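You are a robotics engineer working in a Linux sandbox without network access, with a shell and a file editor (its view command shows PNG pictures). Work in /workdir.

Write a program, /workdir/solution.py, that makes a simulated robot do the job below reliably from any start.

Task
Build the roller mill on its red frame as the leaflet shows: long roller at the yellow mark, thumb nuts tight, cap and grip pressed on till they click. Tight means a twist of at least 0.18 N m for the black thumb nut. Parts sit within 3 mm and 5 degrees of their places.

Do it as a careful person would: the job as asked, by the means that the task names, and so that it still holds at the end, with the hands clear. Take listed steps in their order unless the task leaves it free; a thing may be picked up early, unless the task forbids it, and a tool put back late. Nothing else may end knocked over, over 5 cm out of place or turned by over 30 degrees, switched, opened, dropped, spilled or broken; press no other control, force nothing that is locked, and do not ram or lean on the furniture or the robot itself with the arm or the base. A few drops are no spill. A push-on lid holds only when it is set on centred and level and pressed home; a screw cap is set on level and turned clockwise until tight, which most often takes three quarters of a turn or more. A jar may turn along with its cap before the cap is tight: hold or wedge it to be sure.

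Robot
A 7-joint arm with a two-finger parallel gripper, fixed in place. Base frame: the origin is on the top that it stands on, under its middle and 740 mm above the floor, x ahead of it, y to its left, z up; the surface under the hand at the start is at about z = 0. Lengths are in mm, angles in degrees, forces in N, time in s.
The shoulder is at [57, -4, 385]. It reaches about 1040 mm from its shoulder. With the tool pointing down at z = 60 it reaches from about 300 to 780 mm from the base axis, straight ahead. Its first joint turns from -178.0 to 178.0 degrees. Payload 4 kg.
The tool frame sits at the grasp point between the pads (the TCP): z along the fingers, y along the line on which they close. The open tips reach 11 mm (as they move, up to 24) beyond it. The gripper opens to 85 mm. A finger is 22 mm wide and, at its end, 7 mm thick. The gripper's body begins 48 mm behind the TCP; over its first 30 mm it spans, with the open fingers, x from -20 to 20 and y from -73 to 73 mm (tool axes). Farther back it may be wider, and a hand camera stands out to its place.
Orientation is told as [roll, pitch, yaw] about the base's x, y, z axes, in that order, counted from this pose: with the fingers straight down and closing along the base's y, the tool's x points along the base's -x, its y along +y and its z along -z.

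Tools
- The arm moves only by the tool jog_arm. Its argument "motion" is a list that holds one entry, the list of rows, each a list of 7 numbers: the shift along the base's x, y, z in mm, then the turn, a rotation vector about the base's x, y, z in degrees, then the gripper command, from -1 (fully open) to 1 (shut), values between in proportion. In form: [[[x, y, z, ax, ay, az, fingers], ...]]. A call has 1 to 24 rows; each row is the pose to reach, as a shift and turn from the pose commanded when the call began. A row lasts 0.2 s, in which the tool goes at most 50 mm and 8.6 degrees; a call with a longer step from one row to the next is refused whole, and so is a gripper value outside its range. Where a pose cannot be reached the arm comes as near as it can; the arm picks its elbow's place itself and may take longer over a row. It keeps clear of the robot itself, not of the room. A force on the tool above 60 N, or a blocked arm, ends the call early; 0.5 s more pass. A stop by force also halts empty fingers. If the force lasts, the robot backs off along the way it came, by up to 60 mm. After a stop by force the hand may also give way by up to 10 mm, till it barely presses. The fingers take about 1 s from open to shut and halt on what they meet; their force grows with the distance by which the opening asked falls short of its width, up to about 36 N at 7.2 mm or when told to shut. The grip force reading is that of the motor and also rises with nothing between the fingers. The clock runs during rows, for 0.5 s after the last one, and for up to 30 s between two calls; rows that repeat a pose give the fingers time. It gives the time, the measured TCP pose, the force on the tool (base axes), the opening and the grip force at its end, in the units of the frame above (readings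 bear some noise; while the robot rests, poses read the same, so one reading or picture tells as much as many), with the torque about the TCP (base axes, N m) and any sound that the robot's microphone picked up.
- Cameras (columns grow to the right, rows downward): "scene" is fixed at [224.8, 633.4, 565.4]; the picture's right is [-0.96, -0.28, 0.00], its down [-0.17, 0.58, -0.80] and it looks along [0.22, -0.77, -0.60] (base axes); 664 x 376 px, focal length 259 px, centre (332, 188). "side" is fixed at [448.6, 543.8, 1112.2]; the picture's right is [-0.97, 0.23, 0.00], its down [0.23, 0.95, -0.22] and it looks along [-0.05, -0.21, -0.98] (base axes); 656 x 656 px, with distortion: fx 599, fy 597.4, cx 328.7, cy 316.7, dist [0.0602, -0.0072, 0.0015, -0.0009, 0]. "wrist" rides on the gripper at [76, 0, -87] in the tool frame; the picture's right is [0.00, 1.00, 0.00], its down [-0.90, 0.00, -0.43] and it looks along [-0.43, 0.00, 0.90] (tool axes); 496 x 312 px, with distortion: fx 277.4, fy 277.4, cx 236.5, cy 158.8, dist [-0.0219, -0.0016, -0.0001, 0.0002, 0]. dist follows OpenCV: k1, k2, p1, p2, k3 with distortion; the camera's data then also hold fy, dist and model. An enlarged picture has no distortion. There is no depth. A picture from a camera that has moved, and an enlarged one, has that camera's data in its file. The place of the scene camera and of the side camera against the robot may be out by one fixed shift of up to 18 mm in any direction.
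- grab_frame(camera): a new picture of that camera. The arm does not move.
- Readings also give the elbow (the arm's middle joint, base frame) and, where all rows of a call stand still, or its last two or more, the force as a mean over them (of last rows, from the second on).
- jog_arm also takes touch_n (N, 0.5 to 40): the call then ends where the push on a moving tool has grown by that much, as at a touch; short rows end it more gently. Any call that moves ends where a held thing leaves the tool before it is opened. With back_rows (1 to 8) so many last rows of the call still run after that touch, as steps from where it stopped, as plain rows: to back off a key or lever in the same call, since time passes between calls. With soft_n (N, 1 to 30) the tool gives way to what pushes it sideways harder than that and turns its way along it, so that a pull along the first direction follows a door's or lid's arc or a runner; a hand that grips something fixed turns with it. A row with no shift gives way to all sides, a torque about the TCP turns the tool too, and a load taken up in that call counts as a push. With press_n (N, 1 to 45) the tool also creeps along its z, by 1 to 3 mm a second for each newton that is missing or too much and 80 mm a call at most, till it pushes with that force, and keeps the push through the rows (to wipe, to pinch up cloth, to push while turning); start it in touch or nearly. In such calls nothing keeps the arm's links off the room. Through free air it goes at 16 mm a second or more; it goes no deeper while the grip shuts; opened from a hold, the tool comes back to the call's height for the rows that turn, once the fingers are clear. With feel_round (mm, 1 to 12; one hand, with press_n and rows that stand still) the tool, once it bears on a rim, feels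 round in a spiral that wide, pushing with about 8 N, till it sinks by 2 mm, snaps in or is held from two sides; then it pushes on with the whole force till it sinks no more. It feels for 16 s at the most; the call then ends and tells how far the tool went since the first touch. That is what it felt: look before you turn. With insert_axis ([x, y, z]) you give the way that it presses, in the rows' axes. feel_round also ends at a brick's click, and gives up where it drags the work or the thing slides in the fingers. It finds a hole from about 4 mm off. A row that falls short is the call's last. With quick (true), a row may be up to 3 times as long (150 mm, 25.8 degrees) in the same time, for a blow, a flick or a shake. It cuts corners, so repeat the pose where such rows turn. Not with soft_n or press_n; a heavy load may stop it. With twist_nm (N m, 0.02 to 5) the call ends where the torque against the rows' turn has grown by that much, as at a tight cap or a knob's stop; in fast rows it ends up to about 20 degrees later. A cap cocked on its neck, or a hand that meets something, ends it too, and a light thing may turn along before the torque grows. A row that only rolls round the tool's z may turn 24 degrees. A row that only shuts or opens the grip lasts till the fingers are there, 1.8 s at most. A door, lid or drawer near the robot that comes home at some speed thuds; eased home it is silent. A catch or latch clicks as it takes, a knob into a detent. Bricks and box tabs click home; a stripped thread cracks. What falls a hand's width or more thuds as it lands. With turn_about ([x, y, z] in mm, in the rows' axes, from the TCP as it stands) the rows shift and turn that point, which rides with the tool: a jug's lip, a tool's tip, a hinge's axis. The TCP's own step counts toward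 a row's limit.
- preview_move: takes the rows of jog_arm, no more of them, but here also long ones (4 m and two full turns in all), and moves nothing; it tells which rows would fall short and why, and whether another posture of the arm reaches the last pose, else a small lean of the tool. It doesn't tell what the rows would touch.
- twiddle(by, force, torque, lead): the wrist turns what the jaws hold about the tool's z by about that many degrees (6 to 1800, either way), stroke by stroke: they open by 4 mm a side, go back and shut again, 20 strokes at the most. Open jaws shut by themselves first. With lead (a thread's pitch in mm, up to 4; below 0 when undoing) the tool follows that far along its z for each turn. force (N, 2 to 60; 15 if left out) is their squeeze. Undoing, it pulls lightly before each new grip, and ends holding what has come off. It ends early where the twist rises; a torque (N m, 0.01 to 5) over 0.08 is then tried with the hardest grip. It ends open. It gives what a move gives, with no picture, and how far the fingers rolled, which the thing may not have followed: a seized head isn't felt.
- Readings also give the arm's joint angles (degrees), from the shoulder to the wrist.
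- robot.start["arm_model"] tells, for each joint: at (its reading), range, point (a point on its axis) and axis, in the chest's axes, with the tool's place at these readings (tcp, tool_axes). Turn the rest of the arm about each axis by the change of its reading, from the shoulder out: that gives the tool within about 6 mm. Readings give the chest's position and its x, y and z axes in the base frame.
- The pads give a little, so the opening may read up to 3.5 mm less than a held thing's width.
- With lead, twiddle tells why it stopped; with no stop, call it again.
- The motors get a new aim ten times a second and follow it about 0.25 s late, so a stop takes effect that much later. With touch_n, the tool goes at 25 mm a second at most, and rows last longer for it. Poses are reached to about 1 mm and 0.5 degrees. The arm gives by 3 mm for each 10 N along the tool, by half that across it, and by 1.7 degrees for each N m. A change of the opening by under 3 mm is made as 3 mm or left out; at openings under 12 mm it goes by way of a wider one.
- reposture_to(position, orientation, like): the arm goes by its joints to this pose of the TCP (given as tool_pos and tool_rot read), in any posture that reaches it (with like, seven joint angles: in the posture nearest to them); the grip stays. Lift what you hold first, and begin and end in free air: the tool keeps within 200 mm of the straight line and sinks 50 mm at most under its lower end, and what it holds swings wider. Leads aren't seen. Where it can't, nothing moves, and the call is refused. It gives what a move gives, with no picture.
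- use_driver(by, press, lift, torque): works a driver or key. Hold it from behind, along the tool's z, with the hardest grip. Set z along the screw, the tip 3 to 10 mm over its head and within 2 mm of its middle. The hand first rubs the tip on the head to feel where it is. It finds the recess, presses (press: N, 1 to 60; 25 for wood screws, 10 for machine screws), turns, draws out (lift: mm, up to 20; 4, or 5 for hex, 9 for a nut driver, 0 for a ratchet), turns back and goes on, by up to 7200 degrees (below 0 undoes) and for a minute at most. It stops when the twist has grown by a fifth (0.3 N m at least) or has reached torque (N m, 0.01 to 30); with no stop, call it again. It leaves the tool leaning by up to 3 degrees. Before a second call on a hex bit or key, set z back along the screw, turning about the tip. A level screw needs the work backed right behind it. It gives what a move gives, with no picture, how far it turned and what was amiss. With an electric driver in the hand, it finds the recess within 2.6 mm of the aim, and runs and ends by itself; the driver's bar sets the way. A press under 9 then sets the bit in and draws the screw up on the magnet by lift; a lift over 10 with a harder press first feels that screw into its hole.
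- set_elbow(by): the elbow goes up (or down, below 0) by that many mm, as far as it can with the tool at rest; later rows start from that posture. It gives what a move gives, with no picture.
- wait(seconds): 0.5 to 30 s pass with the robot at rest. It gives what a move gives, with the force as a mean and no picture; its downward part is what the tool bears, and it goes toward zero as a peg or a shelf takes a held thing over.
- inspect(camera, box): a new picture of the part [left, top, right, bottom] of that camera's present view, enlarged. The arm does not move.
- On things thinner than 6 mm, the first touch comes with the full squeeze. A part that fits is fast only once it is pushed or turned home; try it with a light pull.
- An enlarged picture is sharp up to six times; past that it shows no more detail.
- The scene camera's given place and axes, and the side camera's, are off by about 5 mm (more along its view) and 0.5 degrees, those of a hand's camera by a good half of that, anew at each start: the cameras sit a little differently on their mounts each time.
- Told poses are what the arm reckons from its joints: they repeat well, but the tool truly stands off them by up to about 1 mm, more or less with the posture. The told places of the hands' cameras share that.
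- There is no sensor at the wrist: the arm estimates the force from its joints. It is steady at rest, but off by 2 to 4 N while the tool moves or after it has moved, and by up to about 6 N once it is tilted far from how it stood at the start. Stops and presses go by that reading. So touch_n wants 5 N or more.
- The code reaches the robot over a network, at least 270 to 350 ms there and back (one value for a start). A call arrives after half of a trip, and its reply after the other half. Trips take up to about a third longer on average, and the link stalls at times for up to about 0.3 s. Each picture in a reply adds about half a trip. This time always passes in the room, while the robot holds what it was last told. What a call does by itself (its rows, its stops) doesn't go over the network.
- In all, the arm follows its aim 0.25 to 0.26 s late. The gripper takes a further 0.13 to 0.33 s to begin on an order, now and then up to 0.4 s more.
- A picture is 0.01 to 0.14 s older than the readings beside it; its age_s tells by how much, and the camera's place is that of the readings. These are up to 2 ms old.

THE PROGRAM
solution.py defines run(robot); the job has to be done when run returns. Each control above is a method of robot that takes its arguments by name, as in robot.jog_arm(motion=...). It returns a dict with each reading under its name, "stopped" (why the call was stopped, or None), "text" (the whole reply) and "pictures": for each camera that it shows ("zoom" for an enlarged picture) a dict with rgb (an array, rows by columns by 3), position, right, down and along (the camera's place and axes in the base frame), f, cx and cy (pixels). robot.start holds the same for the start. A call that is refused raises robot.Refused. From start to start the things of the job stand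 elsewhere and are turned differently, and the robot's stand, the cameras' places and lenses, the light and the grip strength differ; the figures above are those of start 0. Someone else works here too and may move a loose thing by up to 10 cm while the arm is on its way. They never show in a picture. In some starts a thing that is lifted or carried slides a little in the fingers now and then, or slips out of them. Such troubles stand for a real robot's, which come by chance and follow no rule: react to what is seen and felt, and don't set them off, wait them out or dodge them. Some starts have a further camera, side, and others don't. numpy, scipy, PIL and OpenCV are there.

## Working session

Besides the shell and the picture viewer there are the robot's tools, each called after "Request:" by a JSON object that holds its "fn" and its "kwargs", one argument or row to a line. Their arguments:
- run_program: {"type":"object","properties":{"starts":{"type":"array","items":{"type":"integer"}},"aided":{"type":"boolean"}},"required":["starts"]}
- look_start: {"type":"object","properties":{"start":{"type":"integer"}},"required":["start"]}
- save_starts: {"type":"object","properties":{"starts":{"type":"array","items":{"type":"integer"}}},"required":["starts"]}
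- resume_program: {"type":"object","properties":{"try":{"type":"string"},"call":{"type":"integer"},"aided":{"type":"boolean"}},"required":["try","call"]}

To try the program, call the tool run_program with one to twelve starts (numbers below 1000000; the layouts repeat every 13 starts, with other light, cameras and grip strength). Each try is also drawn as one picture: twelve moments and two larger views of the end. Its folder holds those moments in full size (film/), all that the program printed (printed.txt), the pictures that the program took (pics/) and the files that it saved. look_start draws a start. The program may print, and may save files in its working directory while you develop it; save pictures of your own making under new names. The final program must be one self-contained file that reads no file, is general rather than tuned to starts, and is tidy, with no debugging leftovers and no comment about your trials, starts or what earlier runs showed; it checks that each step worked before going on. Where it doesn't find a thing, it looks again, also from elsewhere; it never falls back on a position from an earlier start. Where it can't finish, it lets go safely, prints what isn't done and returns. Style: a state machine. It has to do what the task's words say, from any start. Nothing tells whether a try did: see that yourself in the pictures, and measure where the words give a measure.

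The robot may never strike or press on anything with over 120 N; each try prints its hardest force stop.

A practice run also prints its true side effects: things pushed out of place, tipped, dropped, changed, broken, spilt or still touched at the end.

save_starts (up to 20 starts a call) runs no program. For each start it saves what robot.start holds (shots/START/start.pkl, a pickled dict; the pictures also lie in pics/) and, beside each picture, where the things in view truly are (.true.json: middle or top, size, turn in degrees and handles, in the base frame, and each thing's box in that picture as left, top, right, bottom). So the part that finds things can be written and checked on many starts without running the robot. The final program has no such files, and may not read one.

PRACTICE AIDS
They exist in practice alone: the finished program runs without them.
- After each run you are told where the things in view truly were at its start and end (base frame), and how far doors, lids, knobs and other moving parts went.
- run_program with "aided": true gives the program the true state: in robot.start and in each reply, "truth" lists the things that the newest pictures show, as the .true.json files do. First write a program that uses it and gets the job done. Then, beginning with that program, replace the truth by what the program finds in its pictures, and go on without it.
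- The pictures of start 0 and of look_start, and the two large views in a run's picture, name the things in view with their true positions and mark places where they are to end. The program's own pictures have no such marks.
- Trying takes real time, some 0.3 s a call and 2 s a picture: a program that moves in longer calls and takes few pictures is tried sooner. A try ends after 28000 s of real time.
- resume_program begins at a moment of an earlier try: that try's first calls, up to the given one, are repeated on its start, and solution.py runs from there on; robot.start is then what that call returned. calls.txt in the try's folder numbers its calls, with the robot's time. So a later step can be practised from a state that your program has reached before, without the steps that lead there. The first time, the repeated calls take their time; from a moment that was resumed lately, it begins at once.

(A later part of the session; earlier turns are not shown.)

```bash
cd /workdir; grep -n "  plan cheek" -A32 runs/038_start72/log.txt | head -50 | cut -c1-220; echo ......; grep -n "STATE TAKE thumb nut at the other" -A75 runs/038_start74/log.txt | cut -c1-330
```

```text
224:[595]   plan cheek panel [693.08 258.05  64.65] tilt 0.0 lean 0.0 direct Care(wary=6, room=0.8, air=18.0, drops=(0, 1))
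225-[595] STATE TAKE cheek panel at the marked side
226-[597]    read 393.8 [372.9 269.9 103.6] F [-2.6  1.8 -1. ] gap 62.7  
227-[603]   travel 3 legs to [693.08 258.05 147.22] [ 22.18  66.19   0.    42.01  -0.    71.8  -25.88] [[472.0, 172.0, 164.0], [648.0, 259.0, 147.0]]
228-[605]    read 398.2 [472.1 171.3 163.8] F [-1.   1.7  0. ] gap 62.7  
229-[606]    read 401.4 [647.6 259.3 146.7] F [-1.4  0.7 -1.2] gap 62.7  
230-[607]    read 403.1 [693.3 257.8 146.6] F [0.1 0.1 1.9] gap 62.7  
231-[608]    read 404.5 [693.5 258.4 147.2] F [ 0.4 -0.4  2.1] gap 62.7  
232-[608]   refit 74 cheek panel match 0.68 by [ 0.78  0.35 -0.1 ] [ 0.    0.   -0.63]
233-[609]    read 406.1 [694.1 258.5 147.1] F [-0.4  0.3  0.8] gap 62.7  
234-[610]    read 409.6 [693.8 258.4  99.1] F [-0.9  1.   0.7] gap 62.7  
235-[612]    read 411.8 [693.7 258.4  99.2] F [-0.5  1.   0.7] gap 50.1  
236-[615]    read 414.7 [694.4 258.5 135.3] F [-2.2  0.  -0.1] gap 50.1  
237-[615]    read 416.1 [694.2 258.4 134.9] F [-2.2  0.   0.1] gap 50.1  
238-[617]   load 75 cheek panel match 0.85 by [-0.35 -0.1   0.7 ] [ 0.2  -0.34 -0.55] gap 50.1 F 0.1
239-[617] STATE FIT cheek panel at the marked side
240-[629]   no route to [432.47 270.42 150.35] [ 36.22  39.57   0.   102.95   0.59  37.3  -37.22]
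241-[642]   no route to [432.52 270.37 150.35] [ 35.73  39.72   0.   102.6   -0.59  37.83 144.21]
242-[642] STATE PUT_DOWN cheek panel at the marked side
243-[643] TROUBLE there is no place to put the part down 
244-[643] STATE RECOVER cheek panel at the marked side
245-[650]   load 76 cheek panel match 0.84 by [-0.06  0.    0.12] [ 0.    0.04 -0.02] gap 50.1 F 0.1
246-[650] STATE FIT cheek panel at the marked side
247-[650] STATE PUT_DOWN cheek panel at the marked side
248-[650] TROUBLE there is no place to put the part down 
249-[650] STATE RECOVER cheek panel at the marked side
250-[651]   load 77 cheek panel match 0.84 by [-0.    0.    0.01] [-0.01  0.01 -0.  ] gap 50.1 F 0.1
251-[651] STATE PUT_DOWN cheek panel at the marked side
252-[652] TROUBLE there is no place to put the part down 
253-[652] STATE RECOVER cheek panel at the marked side
254-[653]   load 78 cheek panel match 0.84 by [-0.02 -0.    0.02] [0.   0.01 0.  ] gap 50.1 F 0.1
255-[653] STATE FIT cheek panel at the marked side
256-[654] STATE PUT_DOWN cheek panel at the marked side
......
944:[1602] STATE TAKE thumb nut at the other side
945-[1603]    read 1747.1 [457.  118.6 183.1] F [ 1.  -0.9 -1.2] gap 42.0  
946-[1604]   travel 2 legs to [ 80.35 297.94  85.69] [ 64.76  44.88 -30.   133.09  72.25  22.46 -23.26] [[457.0, 164.0, 183.0]]
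947-[1605]    read 1748.8 [456.9 163.9 183.1] F [ 0.  -1.8  0.2] gap 42.0  
948-[1606]    read 1751.7 [299.  252.5 117.5] F [ 0.6 -0.9 -0.2] gap 42.0  
949-[1607]    read 1754.7 [ 80.4 297.7  85.7] F [1.1 0.7 0.9] gap 42.0  
950-[1607]    read 1756.1 [ 80.4 297.6  85.6] F [1.1 0.7 0.9] gap 42.0  
951-[1608]   upended 0.28 as it is 0.41
952-[1608]   refit 228 thumb nut match 0.41 by [-0.43  1.5  -0.01] [0.   0.   0.02]
953-[1609]    read 1757.8 [ 79.8 299.1  85.7] F [1.1 0.5 0.1] gap 42.0  
954-[1610]    read 1761.4 [ 80.6 298.6  31.5] F [ 0.9 -0.8  0.8] gap 42.0  
955-[1611]    read 1763.7 [ 80.7 298.6  31.7] F [ 1.  -0.8  0.9] gap 27.9  
956-[1613]    read 1766.7 [ 80.8 298.5  73.7] F [ 1.2 -1.2 -1.4] gap 27.9  
957-[1614]    read 1768.1 [ 80.6 298.5  73.5] F [ 1.2 -1.2 -1.2] gap 27.9  
958-[1615]   load 229 thumb nut match 0.64 by [-1.54 -0.04  4.67] [ 0.09  0.18 -0.  ] gap 27.9 F -1.2
959-[1615] STATE FIT thumb nut at the other side
960-[1616]   travel 1 legs to [324.58 118.86 197.68] [ 24.13  19.27   0.   131.75  -0.12  29.19 -39.  ] []
961-[1619]    read 1771.9 [256.1 211.6 134.3] F [-0.4  1.1 -0.5] gap 27.9  
962-[1621]    read 1774.8 [324.7 118.1 198.2] F [ 1.6  1.3 -0.8] gap 27.9  
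963-[1622]    read 1776.2 [324.7 118.5 197.8] F [ 0.1  1.3 -0.7] gap 27.9  
964-[1623]   load 230 thumb nut match 0.56 by [ 0.09  0.03 -0.04] [-0.04  0.34  0.  ] gap 27.9 F -0.7
965-[1624]   mill 231 match 0.76 off home [ 0.24 -0.31 -0.42] -0.08
966-[1625]   sight 232 frame match 0.67 by [ 0.05 -0.05 -0.  ] 0.0
967-[1627]    read 1780.7 [324.2 117.9 163.8] F [ 1.8 -0.8  1. ] gap 27.9  
968-[1628]    read 1782.0 [324.3 117.9 164.1] F [ 1.7 -0.8  0.9] gap 27.9  
969-[1628]     settle [ 0.13  0.09 -0.21] [-0.16 -0.01 -0.17]
970-[1628]     settle [ 0.13  0.09 -0.21] [-0.16 -0.01 -0.17]
971-[1631]    read 1784.7 [324.5 119.1 155.6] F [0.2 4.4 2.9] gap 27.9  
972-[1631]   lowered to [0.07 1.19 7.01] above 6.5 F [0.2 4.4 2.9]
973-[1669]    read 1848.8 [323.4 119.9 154.2] F [ 0.5 -0.2 -0.1] gap 41.6  fingers rolled: 910.0 | strokes: 6
974-[1669]   nut now at [1.74 1.46 5.59] 910.0
975-[1670]    read 1850.3 [321.2 118.2 154.2] F [ 1.   0.3 -1. ] gap 41.6  
976-[1704]    read 1910.9 [323.4 120.  153.4] F [ 1.2  0.5 -1.2] gap 41.6  fingers rolled: 720.0 | strokes: 5
977-[1704]   nut now at [1.68 1.14 4.79] 1630.0
978-[1705]    read 1912.3 [321.5 118.9 153. ] F [ 1.3  1.5 -0.5] gap 41.6  
979-[1734]    read 1958.3 [323.7 118.8 156.3] F [1.  0.3 0.7] gap 0.0 the grip shut on nothing fingers rolled: 360.0 | strokes: 3
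980-[1734]   nut now at [0.08 2.26 7.73] 1990.0
981-[1736]    read 1959.8 [323.8 116.3 156.3] F [1.7 1.7 0.4] gap 0.0  
982-[1738]    read 1962.1 [323.8 116.3 156.3] F [1.7 1.6 0.4] gap 0.0 the jaws are shut, and hold nothing fingers rolled: 0.0 | strokes: 0
983-[1738]   nut now at [ 0.16 -0.29  7.73] 90.0
984-[1738]    read 1963.2 [323.8 116.3 156.3] F [1.7 1.6 0.5] gap 0.0  
985-[1738] TROUBLE the nut did not run down and tighten 
986-[1738] STATE RECOVER thumb nut at the other side
987-[1739]    read 1964.5 [323.8 116.3 156.3] F [1.7 1.6 0.5] gap 0.0  
988-[1739]    read 1966.2 [323.5 116.4 168.7] F [ 1.4  0.5 -1.5] gap 0.0  
989-[1739] STATE FIND_PARTS thumb nut at the other side
990-[1740]    read 1969.2 [323.5 116.4 168.5] F [ 1.5  0.5 -1.5] gap 85.1  
991-[1740]   travel 1 legs to [328.38 114.87 357.45] [ 33.36  -4.13   0.   121.49  11.61  55.96 -59.31] []
992-[1741]    read 1972.3 [328.5 115.4 357.8] F [ 1.7  2.  -0.6] gap 85.1  
993-[1742]    read 1973.6 [328.5 115.4 357.6] F [ 1.3  1.3 -0.6] gap 85.1  
994-[1743]   travel 1 legs to [575.55  27.03 357.45] [  6.15  22.95   0.    87.98   6.18  58.42 -28.9 ] []
995-[1744]    read 1977.3 [575.5  26.8 357.1] F [ 0.8 -0.5 -1.6] gap 85.1  
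996-[1745]    read 1978.7 [575.3  27.3 357.5] F [ 1.1 -0.6 -1.4] gap 85.1  
997-[1748]   travel 1 legs to [  2.17 291.01 348.34] [ 32.25  23.94 -90.   113.72  25.87  68.43 -92.36] []
998-[1750]    read 1983.4 [295.4 317.3 323.2] F [ 2.6  0.4 -1.2] gap 85.1  
999-[1751]    read 1986.4 [  2.2 290.8 348.3] F [ 1.7  1.3 -1.3] gap 85.1  
1000-[1751]    read 1987.7 [  2.4 291.  348.3] F [ 1.6  1.1 -1.4] gap 85.1  
1001-[1753]   travel 1 legs to [ 666.16 -178.7   357.45] [-20.19  40.02   0.    58.6   -8.1   72.33  42.04] []
1002-[1755]    read 1993.1 [401.6 312.  352.4] F [-1.   0.4  0.1] gap 85.1  
1003-[1756]    read 1997.4 [ 665.6 -179.   357.3] F [ 2.5  0.5 -0.2] gap 85.1  
1004-[1757]    read 1998.8 [ 665.7 -178.5  357.6] F [ 2.5  0.6 -0.2] gap 85.1  
1005-[1760]   identify 238 [ 562.69 -279.83   10.  ] [('thumb nut', 90, 0.02), ('thumb nut', 0, 0.0), ('thumb nut', 180, 0.0)]
1006-[1773]   no route to [ -94.21 -175.31  357.45] [ -82.56   -7.14   30.    123.31   16.26   67.46 -114.61]
1007-[1782]   travel 3 legs to [ -19.84 -204.59  349.69] [ -80.2    -1.06    0.    125.     22.88   70.62 -130.26] [[464.0, -124.0, 468.0], [121.0, -204.0, 410.0]]
1008-[1786]    read 2013.7 [ 463.2 -123.9  467.5] F [ 1.5 -0.1  0.2] gap 85.1  
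1009-[1790]    read 2024.1 [ 120.7 -204.1  409.9] F [-0.9 -0.5 -0.4] gap 85.1  
1010-[1791]    read 2026.7 [ -19.8 -204.5  349.5] F [-0.5  0.6  0.8] gap 85.1  
1011-[1791]    read 2028.0 [ -19.8 -204.5  349.5] F [-0.7  0.6  0.8] gap 85.1  
1012-[1797]   travel 3 legs to [783.63  11.54 349.69] [ -6.64  48.48   0.    47.69 -19.45  67.31  51.58] [[121.0, -204.0, 409.0], [685.0, 112.0, 410.0]]
1013-[1798]    read 2033.2 [ 120.8 -203.8  409.1] F [-1.  -0.4  0.4] gap 85.1  
1014-[1800]    read 2039.0 [ 441.9 -169.4  393.2] F [ 0.2 -0.4 -0.2] gap 85.1  
1015-[1803]    read 2044.9 [684.9 111.4 409.8] F [ 2.2 -0.8  0.6] gap 85.1  
1016-[1803]    read 2046.9 [783.7  11.5 349.9] F [ 1.3  0.6 -0.5] gap 85.1  
1017-[1804]    read 2048.2 [783.7  11.6 349.9] F [ 1.3  0.7 -0.5] gap 85.1  
1018-[1808]   travel 1 legs to [155.35 333.33 357.45] [ 81.04   2.28   0.   115.24   9.74  53.77 -46.21] []
1019-[1809]    read 2053.5 [482.7 352.8 373.8] F [ 0.8 -1.2 -0.5] gap 85.1  
--
1070:[1904] STATE TAKE thumb nut at the other side
1071-[1905]    read 2165.8 [328.7 117.6 260.3] F [ 0.8  0.6 -0.8] gap 41.2  
1072-[1905]   travel 1 legs to [324.71 118.52 193.03] [ 23.18  20.39   0.   131.37  -1.81  29.24  -6.65] []
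1073-[1906]    read 2167.9 [324.5 118.3 192.5] F [-0.6  1.   0. ] gap 41.2  
1074-[1906]    read 2169.2 [324.8 118.3 192.8] F [-0.6  0.9  0. ] gap 41.2  
1075-[1906]   upended 0.25 as it is 0.52
1076-[1906]   refit 252 thumb nut match 0.52 by [ 0.18  0.49 -0.03] [ 0.   -0.   -0.25]
1077-[1907]    read 2170.9 [325.6 119.  192.5] F [-0.5 -0.2 -0.8] gap 41.2  
1078-[1908]    read 2174.4 [323.9 119.6 144.4] F [ 0.6 -0.2  1.7] gap 41.2  
1079-[1909]    read 2176.6 [324.1 119.3 144.7] F [0.4 0.1 2.1] gap 27.9  
1080-[1910]    read 2178.1 [324.1 119.3 144.7] F [ 0.4 -0.7  1.6] gap 27.9 stopped in row 3: the force on the tool changed by as much as was asked; the commanded pose now lies on the row's line, as far along as the tool got stopped in row 3: the force on the tool changed by as much as was asked; the commanded pose now lies on th
1081-[1910] TROUBLE the hand was stopped on its way 
1082-[1910] STATE RECOVER thumb nut at the other side
1083-[1911]    read 2179.4 [324.1 119.3 144.7] F [ 0.4 -0.6  1.7] gap 27.9  
1084-[1913]    read 2181.1 [324.1 119.3 144.7] F [ 0.2 -0.9  1.6] gap 27.9 stopped in row 4: the force on the tool changed by as much as was asked; the commanded pose now lies on the row's line, as far along as the tool got stopped in row 4: the force on the tool changed by as much as was asked; the commanded pose now lies on th
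1085-[1914]    read 2183.1 [324.1 119.3 144.6] F [ 0.4 -0.7  1.6] gap 37.6  
1086-[1915]    read 2185.6 [323.8 119.4 174.7] F [ 0.6 -1.2 -2.1] gap 37.6  
1087-[1915] STATE FIND_PARTS thumb nut at the other side
1088-[1915] STATE PLAN thumb nut at the other side
1089-[1915]   plan thumb nut [323.33 119.39 124.29] tilt 1.53 lean 1.53 direct Care(wary=6, room=0.8, air=18.0, drops=(0, 1))
1090:[1915] STATE TAKE thumb nut at the other side
1091-[1916]    read 2187.3 [323.9 119.5 174.7] F [ 0.8 -1.2 -2.1] gap 41.6  
1092-[1916]   travel 1 legs to [325.08 118.86 193.  ] [ 23.11  20.52   0.   131.14  -1.99  29.53  -6.67] []
1093-[1917]    read 2188.8 [324.7 118.9 193.3] F [ 0.6 -0.3  0.1] gap 41.6  
1094-[1917]    read 2190.1 [324.9 118.8 192.9] F [ 0.5 -0.4  0.1] gap 41.6  
1095-[1918]   upended 0.25 as it is 0.49
1096-[1918]   refit 253 thumb nut match 0.49 by [-0.08  0.21 -0.02] [ 0.   -0.   -0.37]
1097-[1918]    read 2191.8 [324.9 118.9 192.9] F [-0.1 -0.2  0. ] gap 41.6  
1098-[1919]    read 2195.3 [323.5 119.1 144.4] F [0.1 1.9 0.1] gap 41.6  
1099-[1921]    read 2197.6 [323.8 119.2 144.8] F [0.2 1.9 0.7] gap 27.9  
1100-[1923]    read 2199.0 [323.8 119.2 144.8] F [0.4 1.8 0.1] gap 27.9 stopped in row 3: the force on the tool changed by as much as was asked; the commanded pose now lies on the row's line, as far along as the tool got stopped in row 3: the force on the tool changed by as much as was asked; the commanded pose now lies on the r
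1101-[1923] TROUBLE the hand was stopped on its way 
1102-[1923] STATE RECOVER thumb nut at the other side
1103-[1924]    read 2200.3 [323.8 119.2 144.8] F [0.1 2.1 0.2] gap 27.9  
1104-[1926]    read 2201.9 [323.8 119.2 144.8] F [-0.5  1.9 -0.4] gap 27.9 stopped in row 3: the force on the tool changed by as much as was asked; the commanded pose now lies on the row's line, as far along as the tool got stopped in row 3: the force on the tool changed by as much as was asked; the commanded pose now lies on th
1105-[1927]    read 2203.9 [323.8 119.2 144.8] F [ 0.2  1.  -0.2] gap 37.6  
1106-[1928]    read 2206.4 [323.6 119.4 175.3] F [ 0.1  0.2 -1.1] gap 37.6  
1107-[1928] STATE FIND_PARTS thumb nut at the other side
1108-[1929] STATE PLAN thumb nut at the other side
1109-[1929]   plan thumb nut [323.32 119.34 124.26] tilt 1.48 lean 1.48 direct Care(wary=6, room=0.8, air=18.0, drops=(0, 1))
1110:[1929] STATE TAKE thumb nut at the other side
1111-[1930]    read 2208.2 [323.4 119.4 175. ] F [ 0.   0.2 -1.2] gap 41.6  
1112-[1930]   travel 1 legs to [325.04 118.91 192.97] [ 23.21  20.53   0.   131.13  -1.82  29.53  -7.43] []
1113-[1931]    read 2209.7 [325.1 119.1 192.9] F [-0.3 -0.2 -0.8] gap 41.6  
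1114-[1931]    read 2211.0 [325.1 119.2 192.6] F [-0.4 -0.2 -0.7] gap 41.6  
1115-[1932]   upended 0.26 as it is 0.51
1116-[1932]   refit 254 thumb nut match 0.51 by [-0.04  0.13 -0.02] [ 0.   -0.   -0.35]
1117-[1932]    read 2212.7 [325.1 119.2 192.6] F [ 0.   0.4 -1.4] gap 41.6  
1118-[1934]    read 2215.9 [324.2 119.5 144.5] F [ 1.2 -1.2  1. ] gap 41.6  
1119-[1936]    read 2218.2 [324.3 119.5 144.7] F [ 1.1 -0.9  1.3] gap 27.9  
1120-[1937]    read 2219.6 [324.3 119.5 144.7] F [ 0.9 -0.8  1.3] gap 27.9 stopped in row 3: the force on the tool changed by as much as was asked; the commanded pose now lies on the row's line, as far along as the tool got stopped in row 3: the force on the tool changed by as much as was asked; the commanded pose now lies on th
1121-[1937] TROUBLE the hand was stopped on its way 
1122-[1937] STATE RECOVER thumb nut at the other side
1123-[1939]    read 2220.9 [324.3 119.5 144.7] F [ 1.1 -0.9  1.2] gap 27.9  
1124-[1940]    read 2222.5 [324.3 119.5 144.7] F [ 1.4 -1.6  1.2] gap 27.9 stopped in row 3: the force on the tool changed by as much as was asked; the commanded pose now lies on the row's line, as far along as the tool got stopped in row 3: the force on the tool changed by as much as was asked; the commanded pose now lies on th
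1125-[1941]    read 2224.7 [324.3 119.5 144.7] F [ 1.3 -1.2  1.2] gap 37.6  
1126-[1942]    read 2227.2 [323.6 119.2 175.1] F [ 0.8 -0.4 -2.1] gap 37.6  
1127-[1942] STATE FIND_PARTS thumb nut at the other side
1128-[1942] STATE PLAN thumb nut at the other side
1129-[1942]   plan thumb nut [323.27 119.47 124.24] tilt 1.43 lean 1.43 direct Care(wary=6, room=0.8, air=18.0, drops=(0, 1))
1130:[1942] STATE TAKE thumb nut at the other side
1131-[1942]    read 2229.0 [323.5 119.1 174.9] F [ 0.8 -0.4 -2. ] gap 41.6  
1132-[1943]   travel 1 legs to [324.96 119.14 192.95] [ 23.35  20.53   0.   131.12  -1.64  29.53  -8.22] []
1133-[1943]    read 2230.4 [325.2 119.1 193.1] F [ 0.6  0.  -0.3] gap 41.6  
1134-[1943]    read 2231.7 [325.2 119.1 192.9] F [ 0.5  0.  -0.5] gap 41.6  
< truncated lines 178-183 >
....6 [324.1 119.4 145.4] F [0.4 0.2 0.2] gap 27.9 stopped in row 3: the force on the tool changed by as much as was asked; the commanded pose now lies on the row's line, as far along as the tool got stopped in row 3: the force on the tool changed by as much as was asked; the commanded pose now lies on the r
1141-[1948] TROUBLE the hand was stopped on its way 
1142-[1948] STATE RECOVER thumb nut at the other side
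1143-[1950]    read 2241.9 [324.1 119.4 145.4] F [ 0.6 -0.2  0.3] gap 27.9  
1144-[1951]    read 2243.5 [324.1 119.4 145.4] F [ 0.5 -0.6  0.5] gap 27.9 stopped in row 4: the force on the tool changed by as much as was asked; the commanded pose now lies on the row's line, as far along as the tool got stopped in row 4: the force on the tool changed by as much as was asked; the commanded pose now lies on th
1145-[1952]    read 2245.7 [324.1 119.4 145.3] F [ 0.6 -0.2  0.2] gap 37.6  
1146-[1953]    read 2248.2 [323.7 119.6 175.4] F [ 1.  -0.2 -1.1] gap 37.6  
1147-[1953] STATE FIND_PARTS thumb nut at the other side
1148-[1953] STATE PLAN thumb nut at the other side
1149-[1953]   plan thumb nut [323.1  119.43 124.21] tilt 1.39 lean 1.39 direct Care(wary=6, room=0.8, air=18.0, drops=(0, 1))
1150:[1953] STATE TAKE thumb nut at the other side
1151-[1954]    read 2250.0 [323.8 119.6 175.4] F [ 1.1 -0.2 -1.2] gap 41.6  
1152-[1954]   travel 1 legs to [324.69 118.94 192.92] [ 23.24  20.45   0.   131.29  -1.83  29.33  -8.34] []
1153-[1955]    read 2251.4 [324.9 118.6 193.2] F [ 0.4  0.3 -0.1] gap 41.6  
1154-[1956]    read 2252.7 [324.8 118.8 192.8] F [ 0.4  0.3 -0.1] gap 41.6  
1155-[1956]   upended 0.24 as it is 0.51
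1156-[1956]   refit 256 thumb nut match 0.51 by [ 0.18  0.21 -0.02] [ 0.   -0.   -0.32]
1157-[1957]    read 2254.4 [324.8 118.8 192.9] F [0.4 0.3 0. ] gap 41.6  
1158-[1958]    read 2257.7 [323.5 119.6 144.4] F [ 0.3 -1.1  1.3] gap 41.6  
1159-[1960]    read 2259.9 [323.8 119.5 144.8] F [ 0.5 -1.3  1.7] gap 27.9  
1160-[1961]    read 2261.4 [323.7 119.5 144.8] F [ 0.  -0.9  1.7] gap 27.9 stopped in row 3: the force on the tool changed by as much as was asked; the commanded pose now lies on the row's line, as far along as the tool got stopped in row 3: the force on the tool changed by as much as was asked; the commanded pose now lies on th
1161-[1961] TROUBLE the hand was stopped on its way 
1162-[1961] STATE RECOVER thumb nut at the other side
1163-[1963]    read 2262.7 [323.7 119.5 144.8] F [ 0.1 -0.9  1.6] gap 27.9  
1164-[1964]    read 2264.3 [323.7 119.5 144.8] F [ 0.  -0.2  1. ] gap 27.9 stopped in row 3: the force on the tool changed by as much as was asked; the commanded pose now lies on the row's line, as far along as the tool got stopped in row 3: the force on the tool changed by as much as was asked; the commanded pose now lies on th
1165-[1966]    read 2266.5 [323.7 119.5 144.7] F [ 0.6 -0.6  1. ] gap 37.6  
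1166-[1967]    read 2269.0 [324.  119.5 175.1] F [ 0.8  0.1 -1.1] gap 37.6  
1167-[1967] STATE FIND_PARTS thumb nut at the other side
1168-[1967] STATE PLAN thumb nut at the other side
1169-[1967]   plan thumb nut [323.18 119.64 124.19] tilt 1.39 lean 1.39 direct Care(wary=6, room=0.8, air=18.0, drops=(0, 1))
1170:[1967] STATE TAKE thumb nut at the other side
1171-[1968]    read 2270.8 [324.  119.5 175. ] F [ 0.9  0.1 -1.1] gap 41.6  
1172-[1968]   travel 1 legs to [324.77 119.14 192.9 ] [ 23.26  20.47   0.   131.28  -1.85  29.32   6.15] []
1173-[1969]    read 2272.8 [324.6 119.3 192.7] F [ 0.6  0.3 -0.6] gap 41.6  
1174-[1970]    read 2274.1 [324.6 119.2 192.5] F [ 0.6  0.3 -0.6] gap 41.6  
1175-[1971]   upended 0.22 as it is 0.5
1176-[1971]   refit 257 thumb nut match 0.5 by [-0.05 -0.12 -0.02] [ 0.   -0.   -0.31]
1177-[1971]    read 2275.8 [324.6 119.2 192.5] F [ 0.6  0.4 -0.6] gap 41.6  
1178-[1972]    read 2279.1 [323.4 119.2 144.2] F [1. 2. 0.] gap 41.6  
1179-[1974]    read 2281.5 [323.5 119.4 144.4] F [0.3 2.7 1.2] gap 27.2  
1180-[1975]    read 2283.0 [323.5 119.4 144.5] F [0.2 2.3 0.7] gap 27.2 stopped in row 3: the force on the tool changed by as much as was asked; the commanded pose now lies on the row's line, as far along as the tool got stopped in row 3: the force on the tool changed by as much as was asked; the commanded pose now lies on the r
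1181-[1975] TROUBLE the hand was stopped on its way 
1182-[1975] STATE RECOVER thumb nut at the other side
1183-[1976]    read 2284.3 [323.4 119.5 144.5] F [0.3 2.8 0.1] gap 27.2  
1184-[1977]    read 2285.9 [323.4 119.5 144.5] F [0.5 1.7 0.1] gap 27.2 stopped in row 3: the force on the tool changed by as much as was asked; the commanded pose now lies on the row's line, as far along as the tool got stopped in row 3: the force on the tool changed by as much as was asked; the commanded pose now lies on the r
1185-[1979]    read 2288.1 [323.5 119.4 144.5] F [0.7 0.7 0.4] gap 37.2  
1186-[1980]    read 2290.6 [324.4 119.4 175.2] F [1.5 0.1 0. ] gap 37.2  
1187-[1980] STATE FIND_PARTS thumb nut at the other side
1188-[1980] STATE PLAN thumb nut at the other side
1189-[1980]   plan thumb nut [323.02 119.54 124.27] tilt 1.25 lean 1.25 direct Care(wary=6, room=0.8, air=18.0, drops=(0, 1))
1190:[1980] STATE TAKE thumb nut at the other side
1191-[1980]    read 2292.6 [324.3 119.3 175. ] F [ 1.4  0.1 -0.1] gap 41.2  
1192-[1981]   travel 1 legs to [324.52 119.51 192.98] [ 23.75  20.48   0.   131.2   -1.08  29.46   4.59] []
1193-[1981]    read 2294.0 [325.  119.5 192.8] F [ 1.   0.2 -1.2] gap 41.2  
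1194-[1982]    read 2295.4 [325.  119.5 192.5] F [ 1.   0.2 -1.1] gap 41.2  
1195-[1982]   upended 0.27 as it is 0.5
1196-[1982]   refit 258 thumb nut match 0.5 by [ 0.23  0.06 -0.02] [ 0.   -0.   -0.26]
1197-[1983]    read 2297.1 [325.  119.5 192.5] F [ 1.   0.3 -1.1] gap 41.2  
1198-[1984]    read 2300.5 [323.8 119.2 145. ] F [ 0.5 -0.6 -0.9] gap 41.2  
1199-[1986]    read 2302.8 [323.7 119.7 145.3] F [0.2 1.8 0.2] gap 27.2  
1200-[1987]    read 2304.2 [323.9 119.8 145.4] F [0.2 0.6 0.3] gap 27.2 stopped in row 3: the force on the tool changed by as much as was asked; the commanded pose now lies on the row's line, as far along as the tool got stopped in row 3: the force on the tool changed by as much as was asked; the commanded pose now lies on the r
1201-[1987] TROUBLE the hand was stopped on its way 
1202-[1987] STATE RECOVER thumb nut at the other side
1203-[1989]    read 2305.5 [323.8 119.8 145.4] F [0.6 0.3 0.1] gap 27.2  
1204-[1990]    read 2307.0 [323.9 119.8 145.4] F [0.3 0.4 0.1] gap 27.2 stopped in row 3: the force on the tool changed by as much as was asked; the commanded pose now lies on the row's line, as far along as the tool got stopped in row 3: the force on the tool changed by as much as was asked; the commanded pose now lies on the r
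1205-[1992]    read 2309.1 [323.9 119.7 145.4] F [ 0.9  0.4 -0.2] gap 37.2  
1206-[1993]    read 2311.6 [324.  120.  175.6] F [ 0.1  0.5 -1.3] gap 37.2  
1207-[1993] STATE FIND_PARTS thumb nut at the other side
1208-[1993] STATE PLAN thumb nut at the other side
1209-[1993]   plan thumb nut [323.45 119.7  124.35] tilt 1.14 lean 1.14 direct Care(wary=6, room=0.8, air=18.0, drops=(0, 1))
1210:[1993] STATE TAKE thumb nut at the other side
1211-[1994]    read 2313.6 [323.9 120.  175.3] F [ 0.2  0.5 -1.2] gap 41.2  
1212-[1994]   travel 1 legs to [324.79 119.97 193.06] [ 24.11  20.5    0.   131.14  -0.5   29.48   3.22] []
1213-[1995]    read 2315.0 [324.9 120.  193.2] F [ 1.5  0.1 -1.3] gap 41.2  
1214-[1995]    read 2316.3 [324.9 119.9 192.8] F [ 1.3  0.  -1.4] gap 41.2  
1215-[1996]   upended 0.27 as it is 0.5
1216-[1996]   refit 259 thumb nut match 0.5 by [-0.3   0.02 -0.02] [ 0.   -0.   -0.11]
1217-[1997]    read 2318.0 [324.9 119.9 192.8] F [ 1.3  0.  -1.4] gap 41.2  
1218-[1998]    read 2321.3 [323.7 119.1 144.6] F [0.1 0.8 0. ] gap 41.2  
1219-[2000]    read 2323.7 [323.9 119.5 144.8] F [-0.2  2.   0. ] gap 27.2  
1220-[2001]    read 2325.2 [323.9 119.6 144.9] F [ 0.   1.6 -0.4] gap 27.2 stopped in row 3: the force on the tool changed by as much as was asked; the commanded pose now lies on the row's line, as far along as the tool got stopped in row 3: the force on the tool changed by as much as was asked; the commanded pose now lies on th
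1221-[2001] TROUBLE the hand was stopped on its way 
1222-[2001] STATE RECOVER thumb nut at the other side
1223-[2002]    read 2326.5 [323.9 119.6 144.8] F [ 0.1  1.2 -0.3] gap 27.2  
1224-[2004]    read 2328.1 [323.9 119.6 144.9] F [ 0.   0.9 -0.3] gap 27.2 stopped in row 3: the force on the tool changed by as much as was asked; the commanded pose now lies on the row's line, as far along as the tool got stopped in row 3: the force on the tool changed by as much as was asked; the commanded pose now lies on th
1225-[2005]    read 2330.1 [323.9 119.5 144.8] F [-0.3  0.4  0.2] gap 37.2  
1226-[2006]    read 2332.8 [324.  119.9 174.6] F [ 0.5  1.  -1.5] gap 37.2  
1227-[2006] STATE FIND_PARTS thumb nut at the other side
1228-[2006] STATE PLAN thumb nut at the other side
1229-[2006]   plan thumb nut [323.39 119.34 124.42] tilt 1.1 lean 1.1 direct Care(wary=6, room=0.8, air=18.0, drops=(0, 1))
1230:[2006] STATE TAKE thumb nut at the other side
1231-[2007]    read 2334.9 [323.8 119.8 174.4] F [ 0.5  1.  -1.4] gap 41.2  
1232-[2007]   travel 1 legs to [324.57 119.94 193.14] [ 24.44  20.46   0.   131.18   0.1   29.46   2.38] []
1233-[2008]    read 2336.3 [324.5 119.8 192.9] F [ 1.9  0.9 -0.7] gap 41.2  
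1234-[2008]    read 2337.7 [324.7 119.6 192.6] F [ 1.8  0.9 -0.5] gap 41.2  
1235-[2009]   upended 0.27 as it is 0.49
1236-[2009]   refit 260 thumb nut match 0.49 by [-0.1   0.15 -0.02] [ 0.   -0.   -0.05]
1237-[2009]    read 2339.4 [324.7 119.6 192.6] F [ 1.8  0.8 -0.5] gap 41.2  
1238-[2010]    read 2342.6 [323.6 119.7 145.5] F [ 0.6 -0.9  1. ] gap 41.2  
1239-[2011]    read 2344.9 [323.6 119.6 145.6] F [ 0.5 -1.   1.8] gap 27.2  
1240-[2012]    read 2346.4 [323.6 119.6 145.6] F [ 0.5 -0.8  0.7] gap 27.2 stopped in row 3: the force on the tool changed by as much as was asked; the commanded pose now lies on the row's line, as far along as the tool got stopped in row 3: the force on the tool changed by as much as was asked; the commanded pose now lies on th
1241-[2012] TROUBLE the hand was stopped on its way 
1242-[2012] STATE RECOVER thumb nut at the other side
1243-[2013]    read 2347.8 [323.6 119.6 145.6] F [ 0.6 -0.5  0.8] gap 27.2  
1244-[2015]    read 2349.4 [323.6 119.7 145.6] F [ 0.3 -0.1  0.6] gap 27.2 stopped in row 3: the force on the tool changed by as much as was asked; the commanded pose now lies on the row's line, as far along as the tool got stopped in row 3: the force on the tool changed by as much as was asked; the commanded pose now lies on th
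1245-[2016]    read 2351.4 [323.5 119.6 145.5] F [ 0.5 -0.2  0.6] gap 37.2  
1246-[2017]    read 2353.9 [323.7 119.9 175.9] F [ 0.5 -0.8  0.1] gap 37.2  
1247-[2017] STATE FIND_PARTS thumb nut at the other side
1248-[2017] STATE PLAN thumb nut at the other side
1249-[2017]   plan thumb nut [323.31 119.47 124.4 ] tilt 1.22 lean 1.22 direct Care(wary=6, room=0.8, air=18.0, drops=(0, 1))
1250:[2017] STATE TAKE thumb nut at the other side
1251-[2018]    read 2355.9 [323.6 119.9 175.6] F [ 0.5 -0.8  0. ] gap 41.2  
1252-[2018]   travel 1 legs to [324.48 120.33 193.11] [ 24.73  20.52   0.   131.09   0.5   29.59   1.74] []
1253-[2018]    read 2357.3 [324.8 120.7 193. ] F [ 0.7 -0.8 -1.1] gap 41.2  
1254-[2019]    read 2358.6 [324.8 120.7 192.7] F [ 0.7 -0.8 -1. ] gap 41.2  
1255-[2019]   upended 0.25 as it is 0.49
1256-[2019]   refit 261 thumb nut match 0.49 by [ 0.19  0.1  -0.02] [ 0.   -0.    0.01]
1257-[2020]    read 2360.3 [324.9 120.7 192.8] F [ 0.8 -0.8 -1. ] gap 41.2  
1258-[2021]    read 2363.8 [323.9 119.7 145. ] F [0.6 0.9 0.3] gap 41.2  
1259-[2023]    read 2366.0 [324.  119.8 145. ] F [0.6 0.9 0.8] gap 27.2  
1260-[2025]    read 2367.4 [324.  119.8 145. ] F [0.5 1.  0.3] gap 27.2 stopped in row 3: the force on the tool changed by as much as was asked; the commanded pose now lies on the row's line, as far along as the tool got stopped in row 3: the force on the tool changed by as much as was asked; the commanded pose now lies on the r
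1261-[2025] TROUBLE the hand was stopped on its way 
1262-[2025] STATE RECOVER thumb nut at the other side
1263-[2026]    read 2368.8 [324.  119.8 145. ] F [0.5 0.8 0.4] gap 27.2  
1264-[2028]    read 2370.3 [324.  119.8 145. ] F [0.7 0.2 1.1] gap 27.2 stopped in row 3: the force on the tool changed by as much as was asked; the commanded pose now lies on the row's line, as far along as the tool got stopped in row 3: the force on the tool changed by as much as was asked; the commanded pose now lies on the r
1265-[2029]    read 2372.5 [324.  119.8 144.9] F [0.6 0.7 0.4] gap 37.2  
1266-[2030]    read 2375.0 [324.1 120.3 175. ] F [ 1.3  0.2 -0.5] gap 37.2  
1267-[2030] STATE FIND_PARTS thumb nut at the other side
1268-[2030] STATE PLAN thumb nut at the other side
1269-[2031]   plan thumb nut [323.54 119.49 124.38] tilt 1.22 lean 1.22 direct Care(wary=6, room=0.8, air=18.0, drops=(0, 1))
1270:[2031] STATE TAKE thumb nut at the other side
1271-[2031]    read 2377.2 [324.2 120.2 174.8] F [ 1.3  0.2 -0.6] gap 41.2  
1272-[2031]   travel 1 legs to [324.72 120.35 193.09] [ 24.71  20.54   0.   131.05   0.5   29.6    1.76] []
1273-[2032]    read 2378.6 [325.2 120.  193.3] F [ 0.9 -0.8 -0.9] gap 41.2  
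1274-[2033]    read 2380.0 [325.2 120.  192.9] F [ 0.8 -0.8 -0.9] gap 41.2  
1275-[2033]   upended 0.28 as it is 0.49
1276-[2033]   refit 262 thumb nut match 0.49 by [-0.16 -0.15 -0.02] [ 0.   -0.    0.01]
1277-[2034]    read 2381.7 [325.2 120.  193. ] F [ 0.9 -0.8 -0.8] gap 41.2  
1278-[2035]    read 2385.1 [324.2 119.5 145.4] F [0.7 0.5 0.1] gap 41.2  
1279-[2037]    read 2387.4 [323.7 119.7 145.3] F [-0.7  2.7  0.8] gap 27.2  
1280-[2039]    read 2388.8 [323.7 119.7 145.3] F [-0.1  1.2  0.3] gap 27.2 stopped in row 3: the force on the tool changed by as much as was asked; the commanded pose now lies on the row's line, as far along as the tool got stopped in row 3: the force on the tool changed by as much as was asked; the commanded pose now lies on th
1281-[2039] TROUBLE the hand was stopped on its way 
1282-[2039] STATE FINISH thumb nut at the other side
1283-[2040]    read 2390.2 [323.7 119.7 145.3] F [0.2 0.8 0.3] gap 27.2  
1284-[2042]    read 2391.7 [323.7 119.7 145.3] F [-0.1  0.6  0.7] gap 27.2 stopped in row 3: the force on the tool changed by as much as was asked; the commanded pose now lies on the row's line, as far along as the tool got stopped in row 3: the force on the tool changed by as much as was asked; the commanded pose now lies on th
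1285-[2042]    read 2393.8 [323.7 119.7 145.3] F [0.3 0.5 0.6] gap 37.2  
1286-[2043]    read 2396.2 [323.8 119.2 175.8] F [ 0.7 -0.1  0.2] gap 37.2  
1287-[2044]    read 2400.3 [323.7 119.9 235.3] F [ 0.6 -0.9 -1.3] gap 37.2  
1288-[2044]    read 2401.6 [323.5 119.8 235.2] F [ 0.6 -0.9 -1.4] gap 37.2  
```

```bash
cd /workdir; grep -n "  plan thumb" runs/038_start74/log.txt | head -3| cut -c1-150; grep -n "found thumb" -B1 runs/038_start74/log.txt | cut -c1-150; for s in 74 64 67 70 75; do echo == $s; grep -h "fingers rolled\|nut now" -B1 runs/038_start$s/log.txt | grep "lowered\|rolled\|nut now" | sed 's/F \[[^]]*\]//' | cut -c1-150; done
```

```text
895:[1433]   plan thumb nut [149.48 336.73   8.04] tilt 0.0 lean 0.0 direct Care(wary=6, room=0.8, air=18.0, drops=(0, 1))
943:[1602]   plan thumb nut [ 81.18 296.63  10.97] tilt 1.19 lean 1.19 direct Care(wary=6, room=0.8, air=18.0, drops=(0, 1))
1069:[1904]   plan thumb nut [323.2  119.02 124.32] tilt 1.33 lean 1.33 direct Care(wary=6, room=0.8, air=18.0, drops=(0, 1))
67-[266]   second look 26 34 thumb nut [149.48 336.73   8.04] tilt 0.0 score 0.56 from 0.58
68:[266] found thumb nut [149.48 336.73   8.04] 0.0 0.56 
--
211-[621]   second look 78 88 thumb nut [793.8  137.22  30.08] tilt 97.48 score 0.19 from 0.22
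212:[621] found thumb nut [ 81.18 296.63  10.97] 1.19 0.48 
== 74
[1475]   lowered to [-0.28 -0.18  7.09] above 6.5 
[1512]    read 1606.7 [454.6 120.3 143.2]  gap 40.9  fingers rolled: 940.0 | strokes: 6
[1512]   nut now at [2.16 0.02 4.51] 940.0
[1548]    read 1670.6 [454.7 120.4 142.6]  gap 40.9  fingers rolled: 710.0 | strokes: 5
[1548]   nut now at [2.27 0.15 3.91] 1650.0
[1599]    read 1739.2 [454.6 120.1 141.6]  gap 40.9 the twist at the wrist rose to the torque asked for fingers rolled: 585.0 | strokes: 6
[1599]   nut now at [-2.05  0.98  2.79] 2235.0
[1631]   lowered to [0.07 1.19 7.01] above 6.5 
[1669]    read 1848.8 [323.4 119.9 154.2]  gap 41.6  fingers rolled: 910.0 | strokes: 6
[1669]   nut now at [1.74 1.46 5.59] 910.0
[1704]    read 1910.9 [323.4 120.  153.4]  gap 41.6  fingers rolled: 720.0 | strokes: 5
[1704]   nut now at [1.68 1.14 4.79] 1630.0
[1734]    read 1958.3 [323.7 118.8 156.3]  gap 0.0 the grip shut on nothing fingers rolled: 360.0 | strokes: 3
[1734]   nut now at [0.08 2.26 7.73] 1990.0
[1738]    read 1962.1 [323.8 116.3 156.3]  gap 0.0 the jaws are shut, and hold nothing fingers rolled: 0.0 | strokes: 0
[1738]   nut now at [ 0.16 -0.29  7.73] 90.0
== 64
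[966]   lowered to [0.08 0.26 7.34] above 6.5 
[1007]    read 1068.8 [455.8 219.6 149.4]  gap 41.2  fingers rolled: 870.0 | strokes: 6
[1007]   nut now at [-0.95  0.48  4.54] 870.0
[1046]    read 1130.8 [455.3 220.2 147.9]  gap 41.2  fingers rolled: 720.0 | strokes: 5
[1046]   nut now at [-1.45  0.67  3.04] 1590.0
[1097]    read 1198.2 [455.8 219.9 146.7]  gap 41.2 the twist at the wrist rose to the torque asked for fingers rolled: 578.0 | strokes: 6
[1097]   nut now at [-0.42  0.58  1.85] 2168.0
[1127]   lowered to [-0.55  0.16  7.61] above 6.5 
[1159]    read 1315.2 [323.8 220.3 149. ]  gap 41.6  fingers rolled: 890.0 | strokes: 6
[1159]   nut now at [-1.16  0.33  4.41] 890.0
[1192]    read 1377.1 [324.1 219.9 146.8]  gap 41.6  fingers rolled: 720.0 | strokes: 5
[1192]   nut now at [-0.82  0.38  2.21] 1610.0
[1239]    read 1444.8 [324.3 219.8 145.1]  gap 42.0 the twist at the wrist rose to the torque asked for fingers rolled: 567.0 | strokes: 6
[1239]   nut now at [-0.61  0.45  0.51] 2177.0
== 67
[1076]   lowered to [-0.08  0.39  7.01] above 6.5 
[1114]    read 1158.8 [457.  220.  150.3]  gap 41.2  fingers rolled: 870.0 | strokes: 6
[1114]   nut now at [-0.01  0.47  4.82] 870.0
[1154]    read 1219.9 [456.6 219.7 148.7]  gap 41.2  fingers rolled: 720.0 | strokes: 5
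[1154]   nut now at [-0.52  0.57  3.23] 1590.0
[1207]    read 1286.6 [456.1 219.5 146.8]  gap 41.2 the twist at the wrist rose to the torque asked for fingers rolled: 579.0 | strokes: 6
[1207]   nut now at [-0.39  0.34  1.31] 2169.0
[1237]   lowered to [-0.01  0.13  7.92] above 6.5 
[1273]    read 1398.1 [324.1 219.6 150. ]  gap 41.2  fingers rolled: 890.0 | strokes: 6
[1273]   nut now at [-0.69  0.04  5.53] 890.0
[1304]    read 1459.6 [324.2 219.5 147.6]  gap 41.2  fingers rolled: 720.0 | strokes: 5
[1304]   nut now at [-0.31  0.22  3.13] 1610.0
[1353]    read 1525.8 [323.7 219.6 145.3]  gap 41.2 the twist at the wrist rose to the torque asked for fingers rolled: 578.0 | strokes: 6
[1353]   nut now at [-1.06  0.43  0.83] 2188.0
== 70
[861]   lowered to [ 0.13 -0.27  7.5 ] above 6.5 
[903]    read 1005.7 [477.8 -95.7 148.5]  gap 41.0  fingers rolled: 870.0 | strokes: 6
[903]   nut now at [-0.09  0.56  4.3 ] 870.0
[946]    read 1066.7 [477.9 -95.8 146.7]  gap 41.0  fingers rolled: 720.0 | strokes: 5
[946]   nut now at [0.05 0.14 2.5 ] 1590.0
[1009]    read 1133.7 [477.9 -96.  144.4]  gap 41.0 the twist at the wrist rose to the torque asked for fingers rolled: 585.0 | strokes: 6
[1009]   nut now at [0.37 0.13 0.2 ] 2175.0
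[1045]   lowered to [-0.27 -0.13  7.31] above 6.5 
[1087]    read 1248.9 [384.9  -2.8 148.7]  gap 41.0  fingers rolled: 890.0 | strokes: 6
[1087]   nut now at [-0.27 -0.04  4.11] 890.0
[1124]    read 1310.3 [384.1  -2.2 147. ]  gap 41.0  fingers rolled: 720.0 | strokes: 5
[1124]   nut now at [-0.59  0.77  2.41] 1610.0
[1178]    read 1375.8 [384.3  -2.4 145. ]  gap 41.0 the twist at the wrist rose to the torque asked for fingers rolled: 553.0 | strokes: 6
[1178]   nut now at [-0.44  0.64  0.41] 2163.0
== 75
[2721]   lowered to [0.64 0.29 8.1 ] above 6.5 
[2761]    read 2543.2 [456.6 219.7 150.2]  gap 42.0  fingers rolled: 890.0 | strokes: 6
[2761]   nut now at [ 8.57 -0.11  5.84] 890.0
[2802]    read 2606.3 [457.  219.6 148.4]  gap 41.5  fingers rolled: 720.0 | strokes: 5
[2802]   nut now at [ 9.23 -0.18  4.12] 1610.0
[2868]    read 2677.0 [455.8 220.8 148.1]  gap 41.2 the twist at the wrist rose to the torque asked for fingers rolled: 656.0 | strokes: 6
[2868]   nut now at [-0.98  9.99  3.99] 2266.0
[2899]   lowered to [0.64 0.2  8.05] above 6.5 
[2945]    read 2790.6 [324.9 219.6 150.5]  gap 41.2  fingers rolled: 890.0 | strokes: 6
[2945]   nut now at [0.5  0.32 6.14] 890.0
[2988]    read 2851.7 [324.5 219.6 148.6]  gap 41.2  fingers rolled: 720.0 | strokes: 5
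[2988]   nut now at [0.18 0.61 4.25] 1610.0
[3050]    read 2917.4 [324.5 219.7 147.8]  gap 41.2 the twist at the wrist rose to the torque asked for fingers rolled: 553.0 | strokes: 6
[3050]   nut now at [-0.71  1.07  3.48] 2163.0
```

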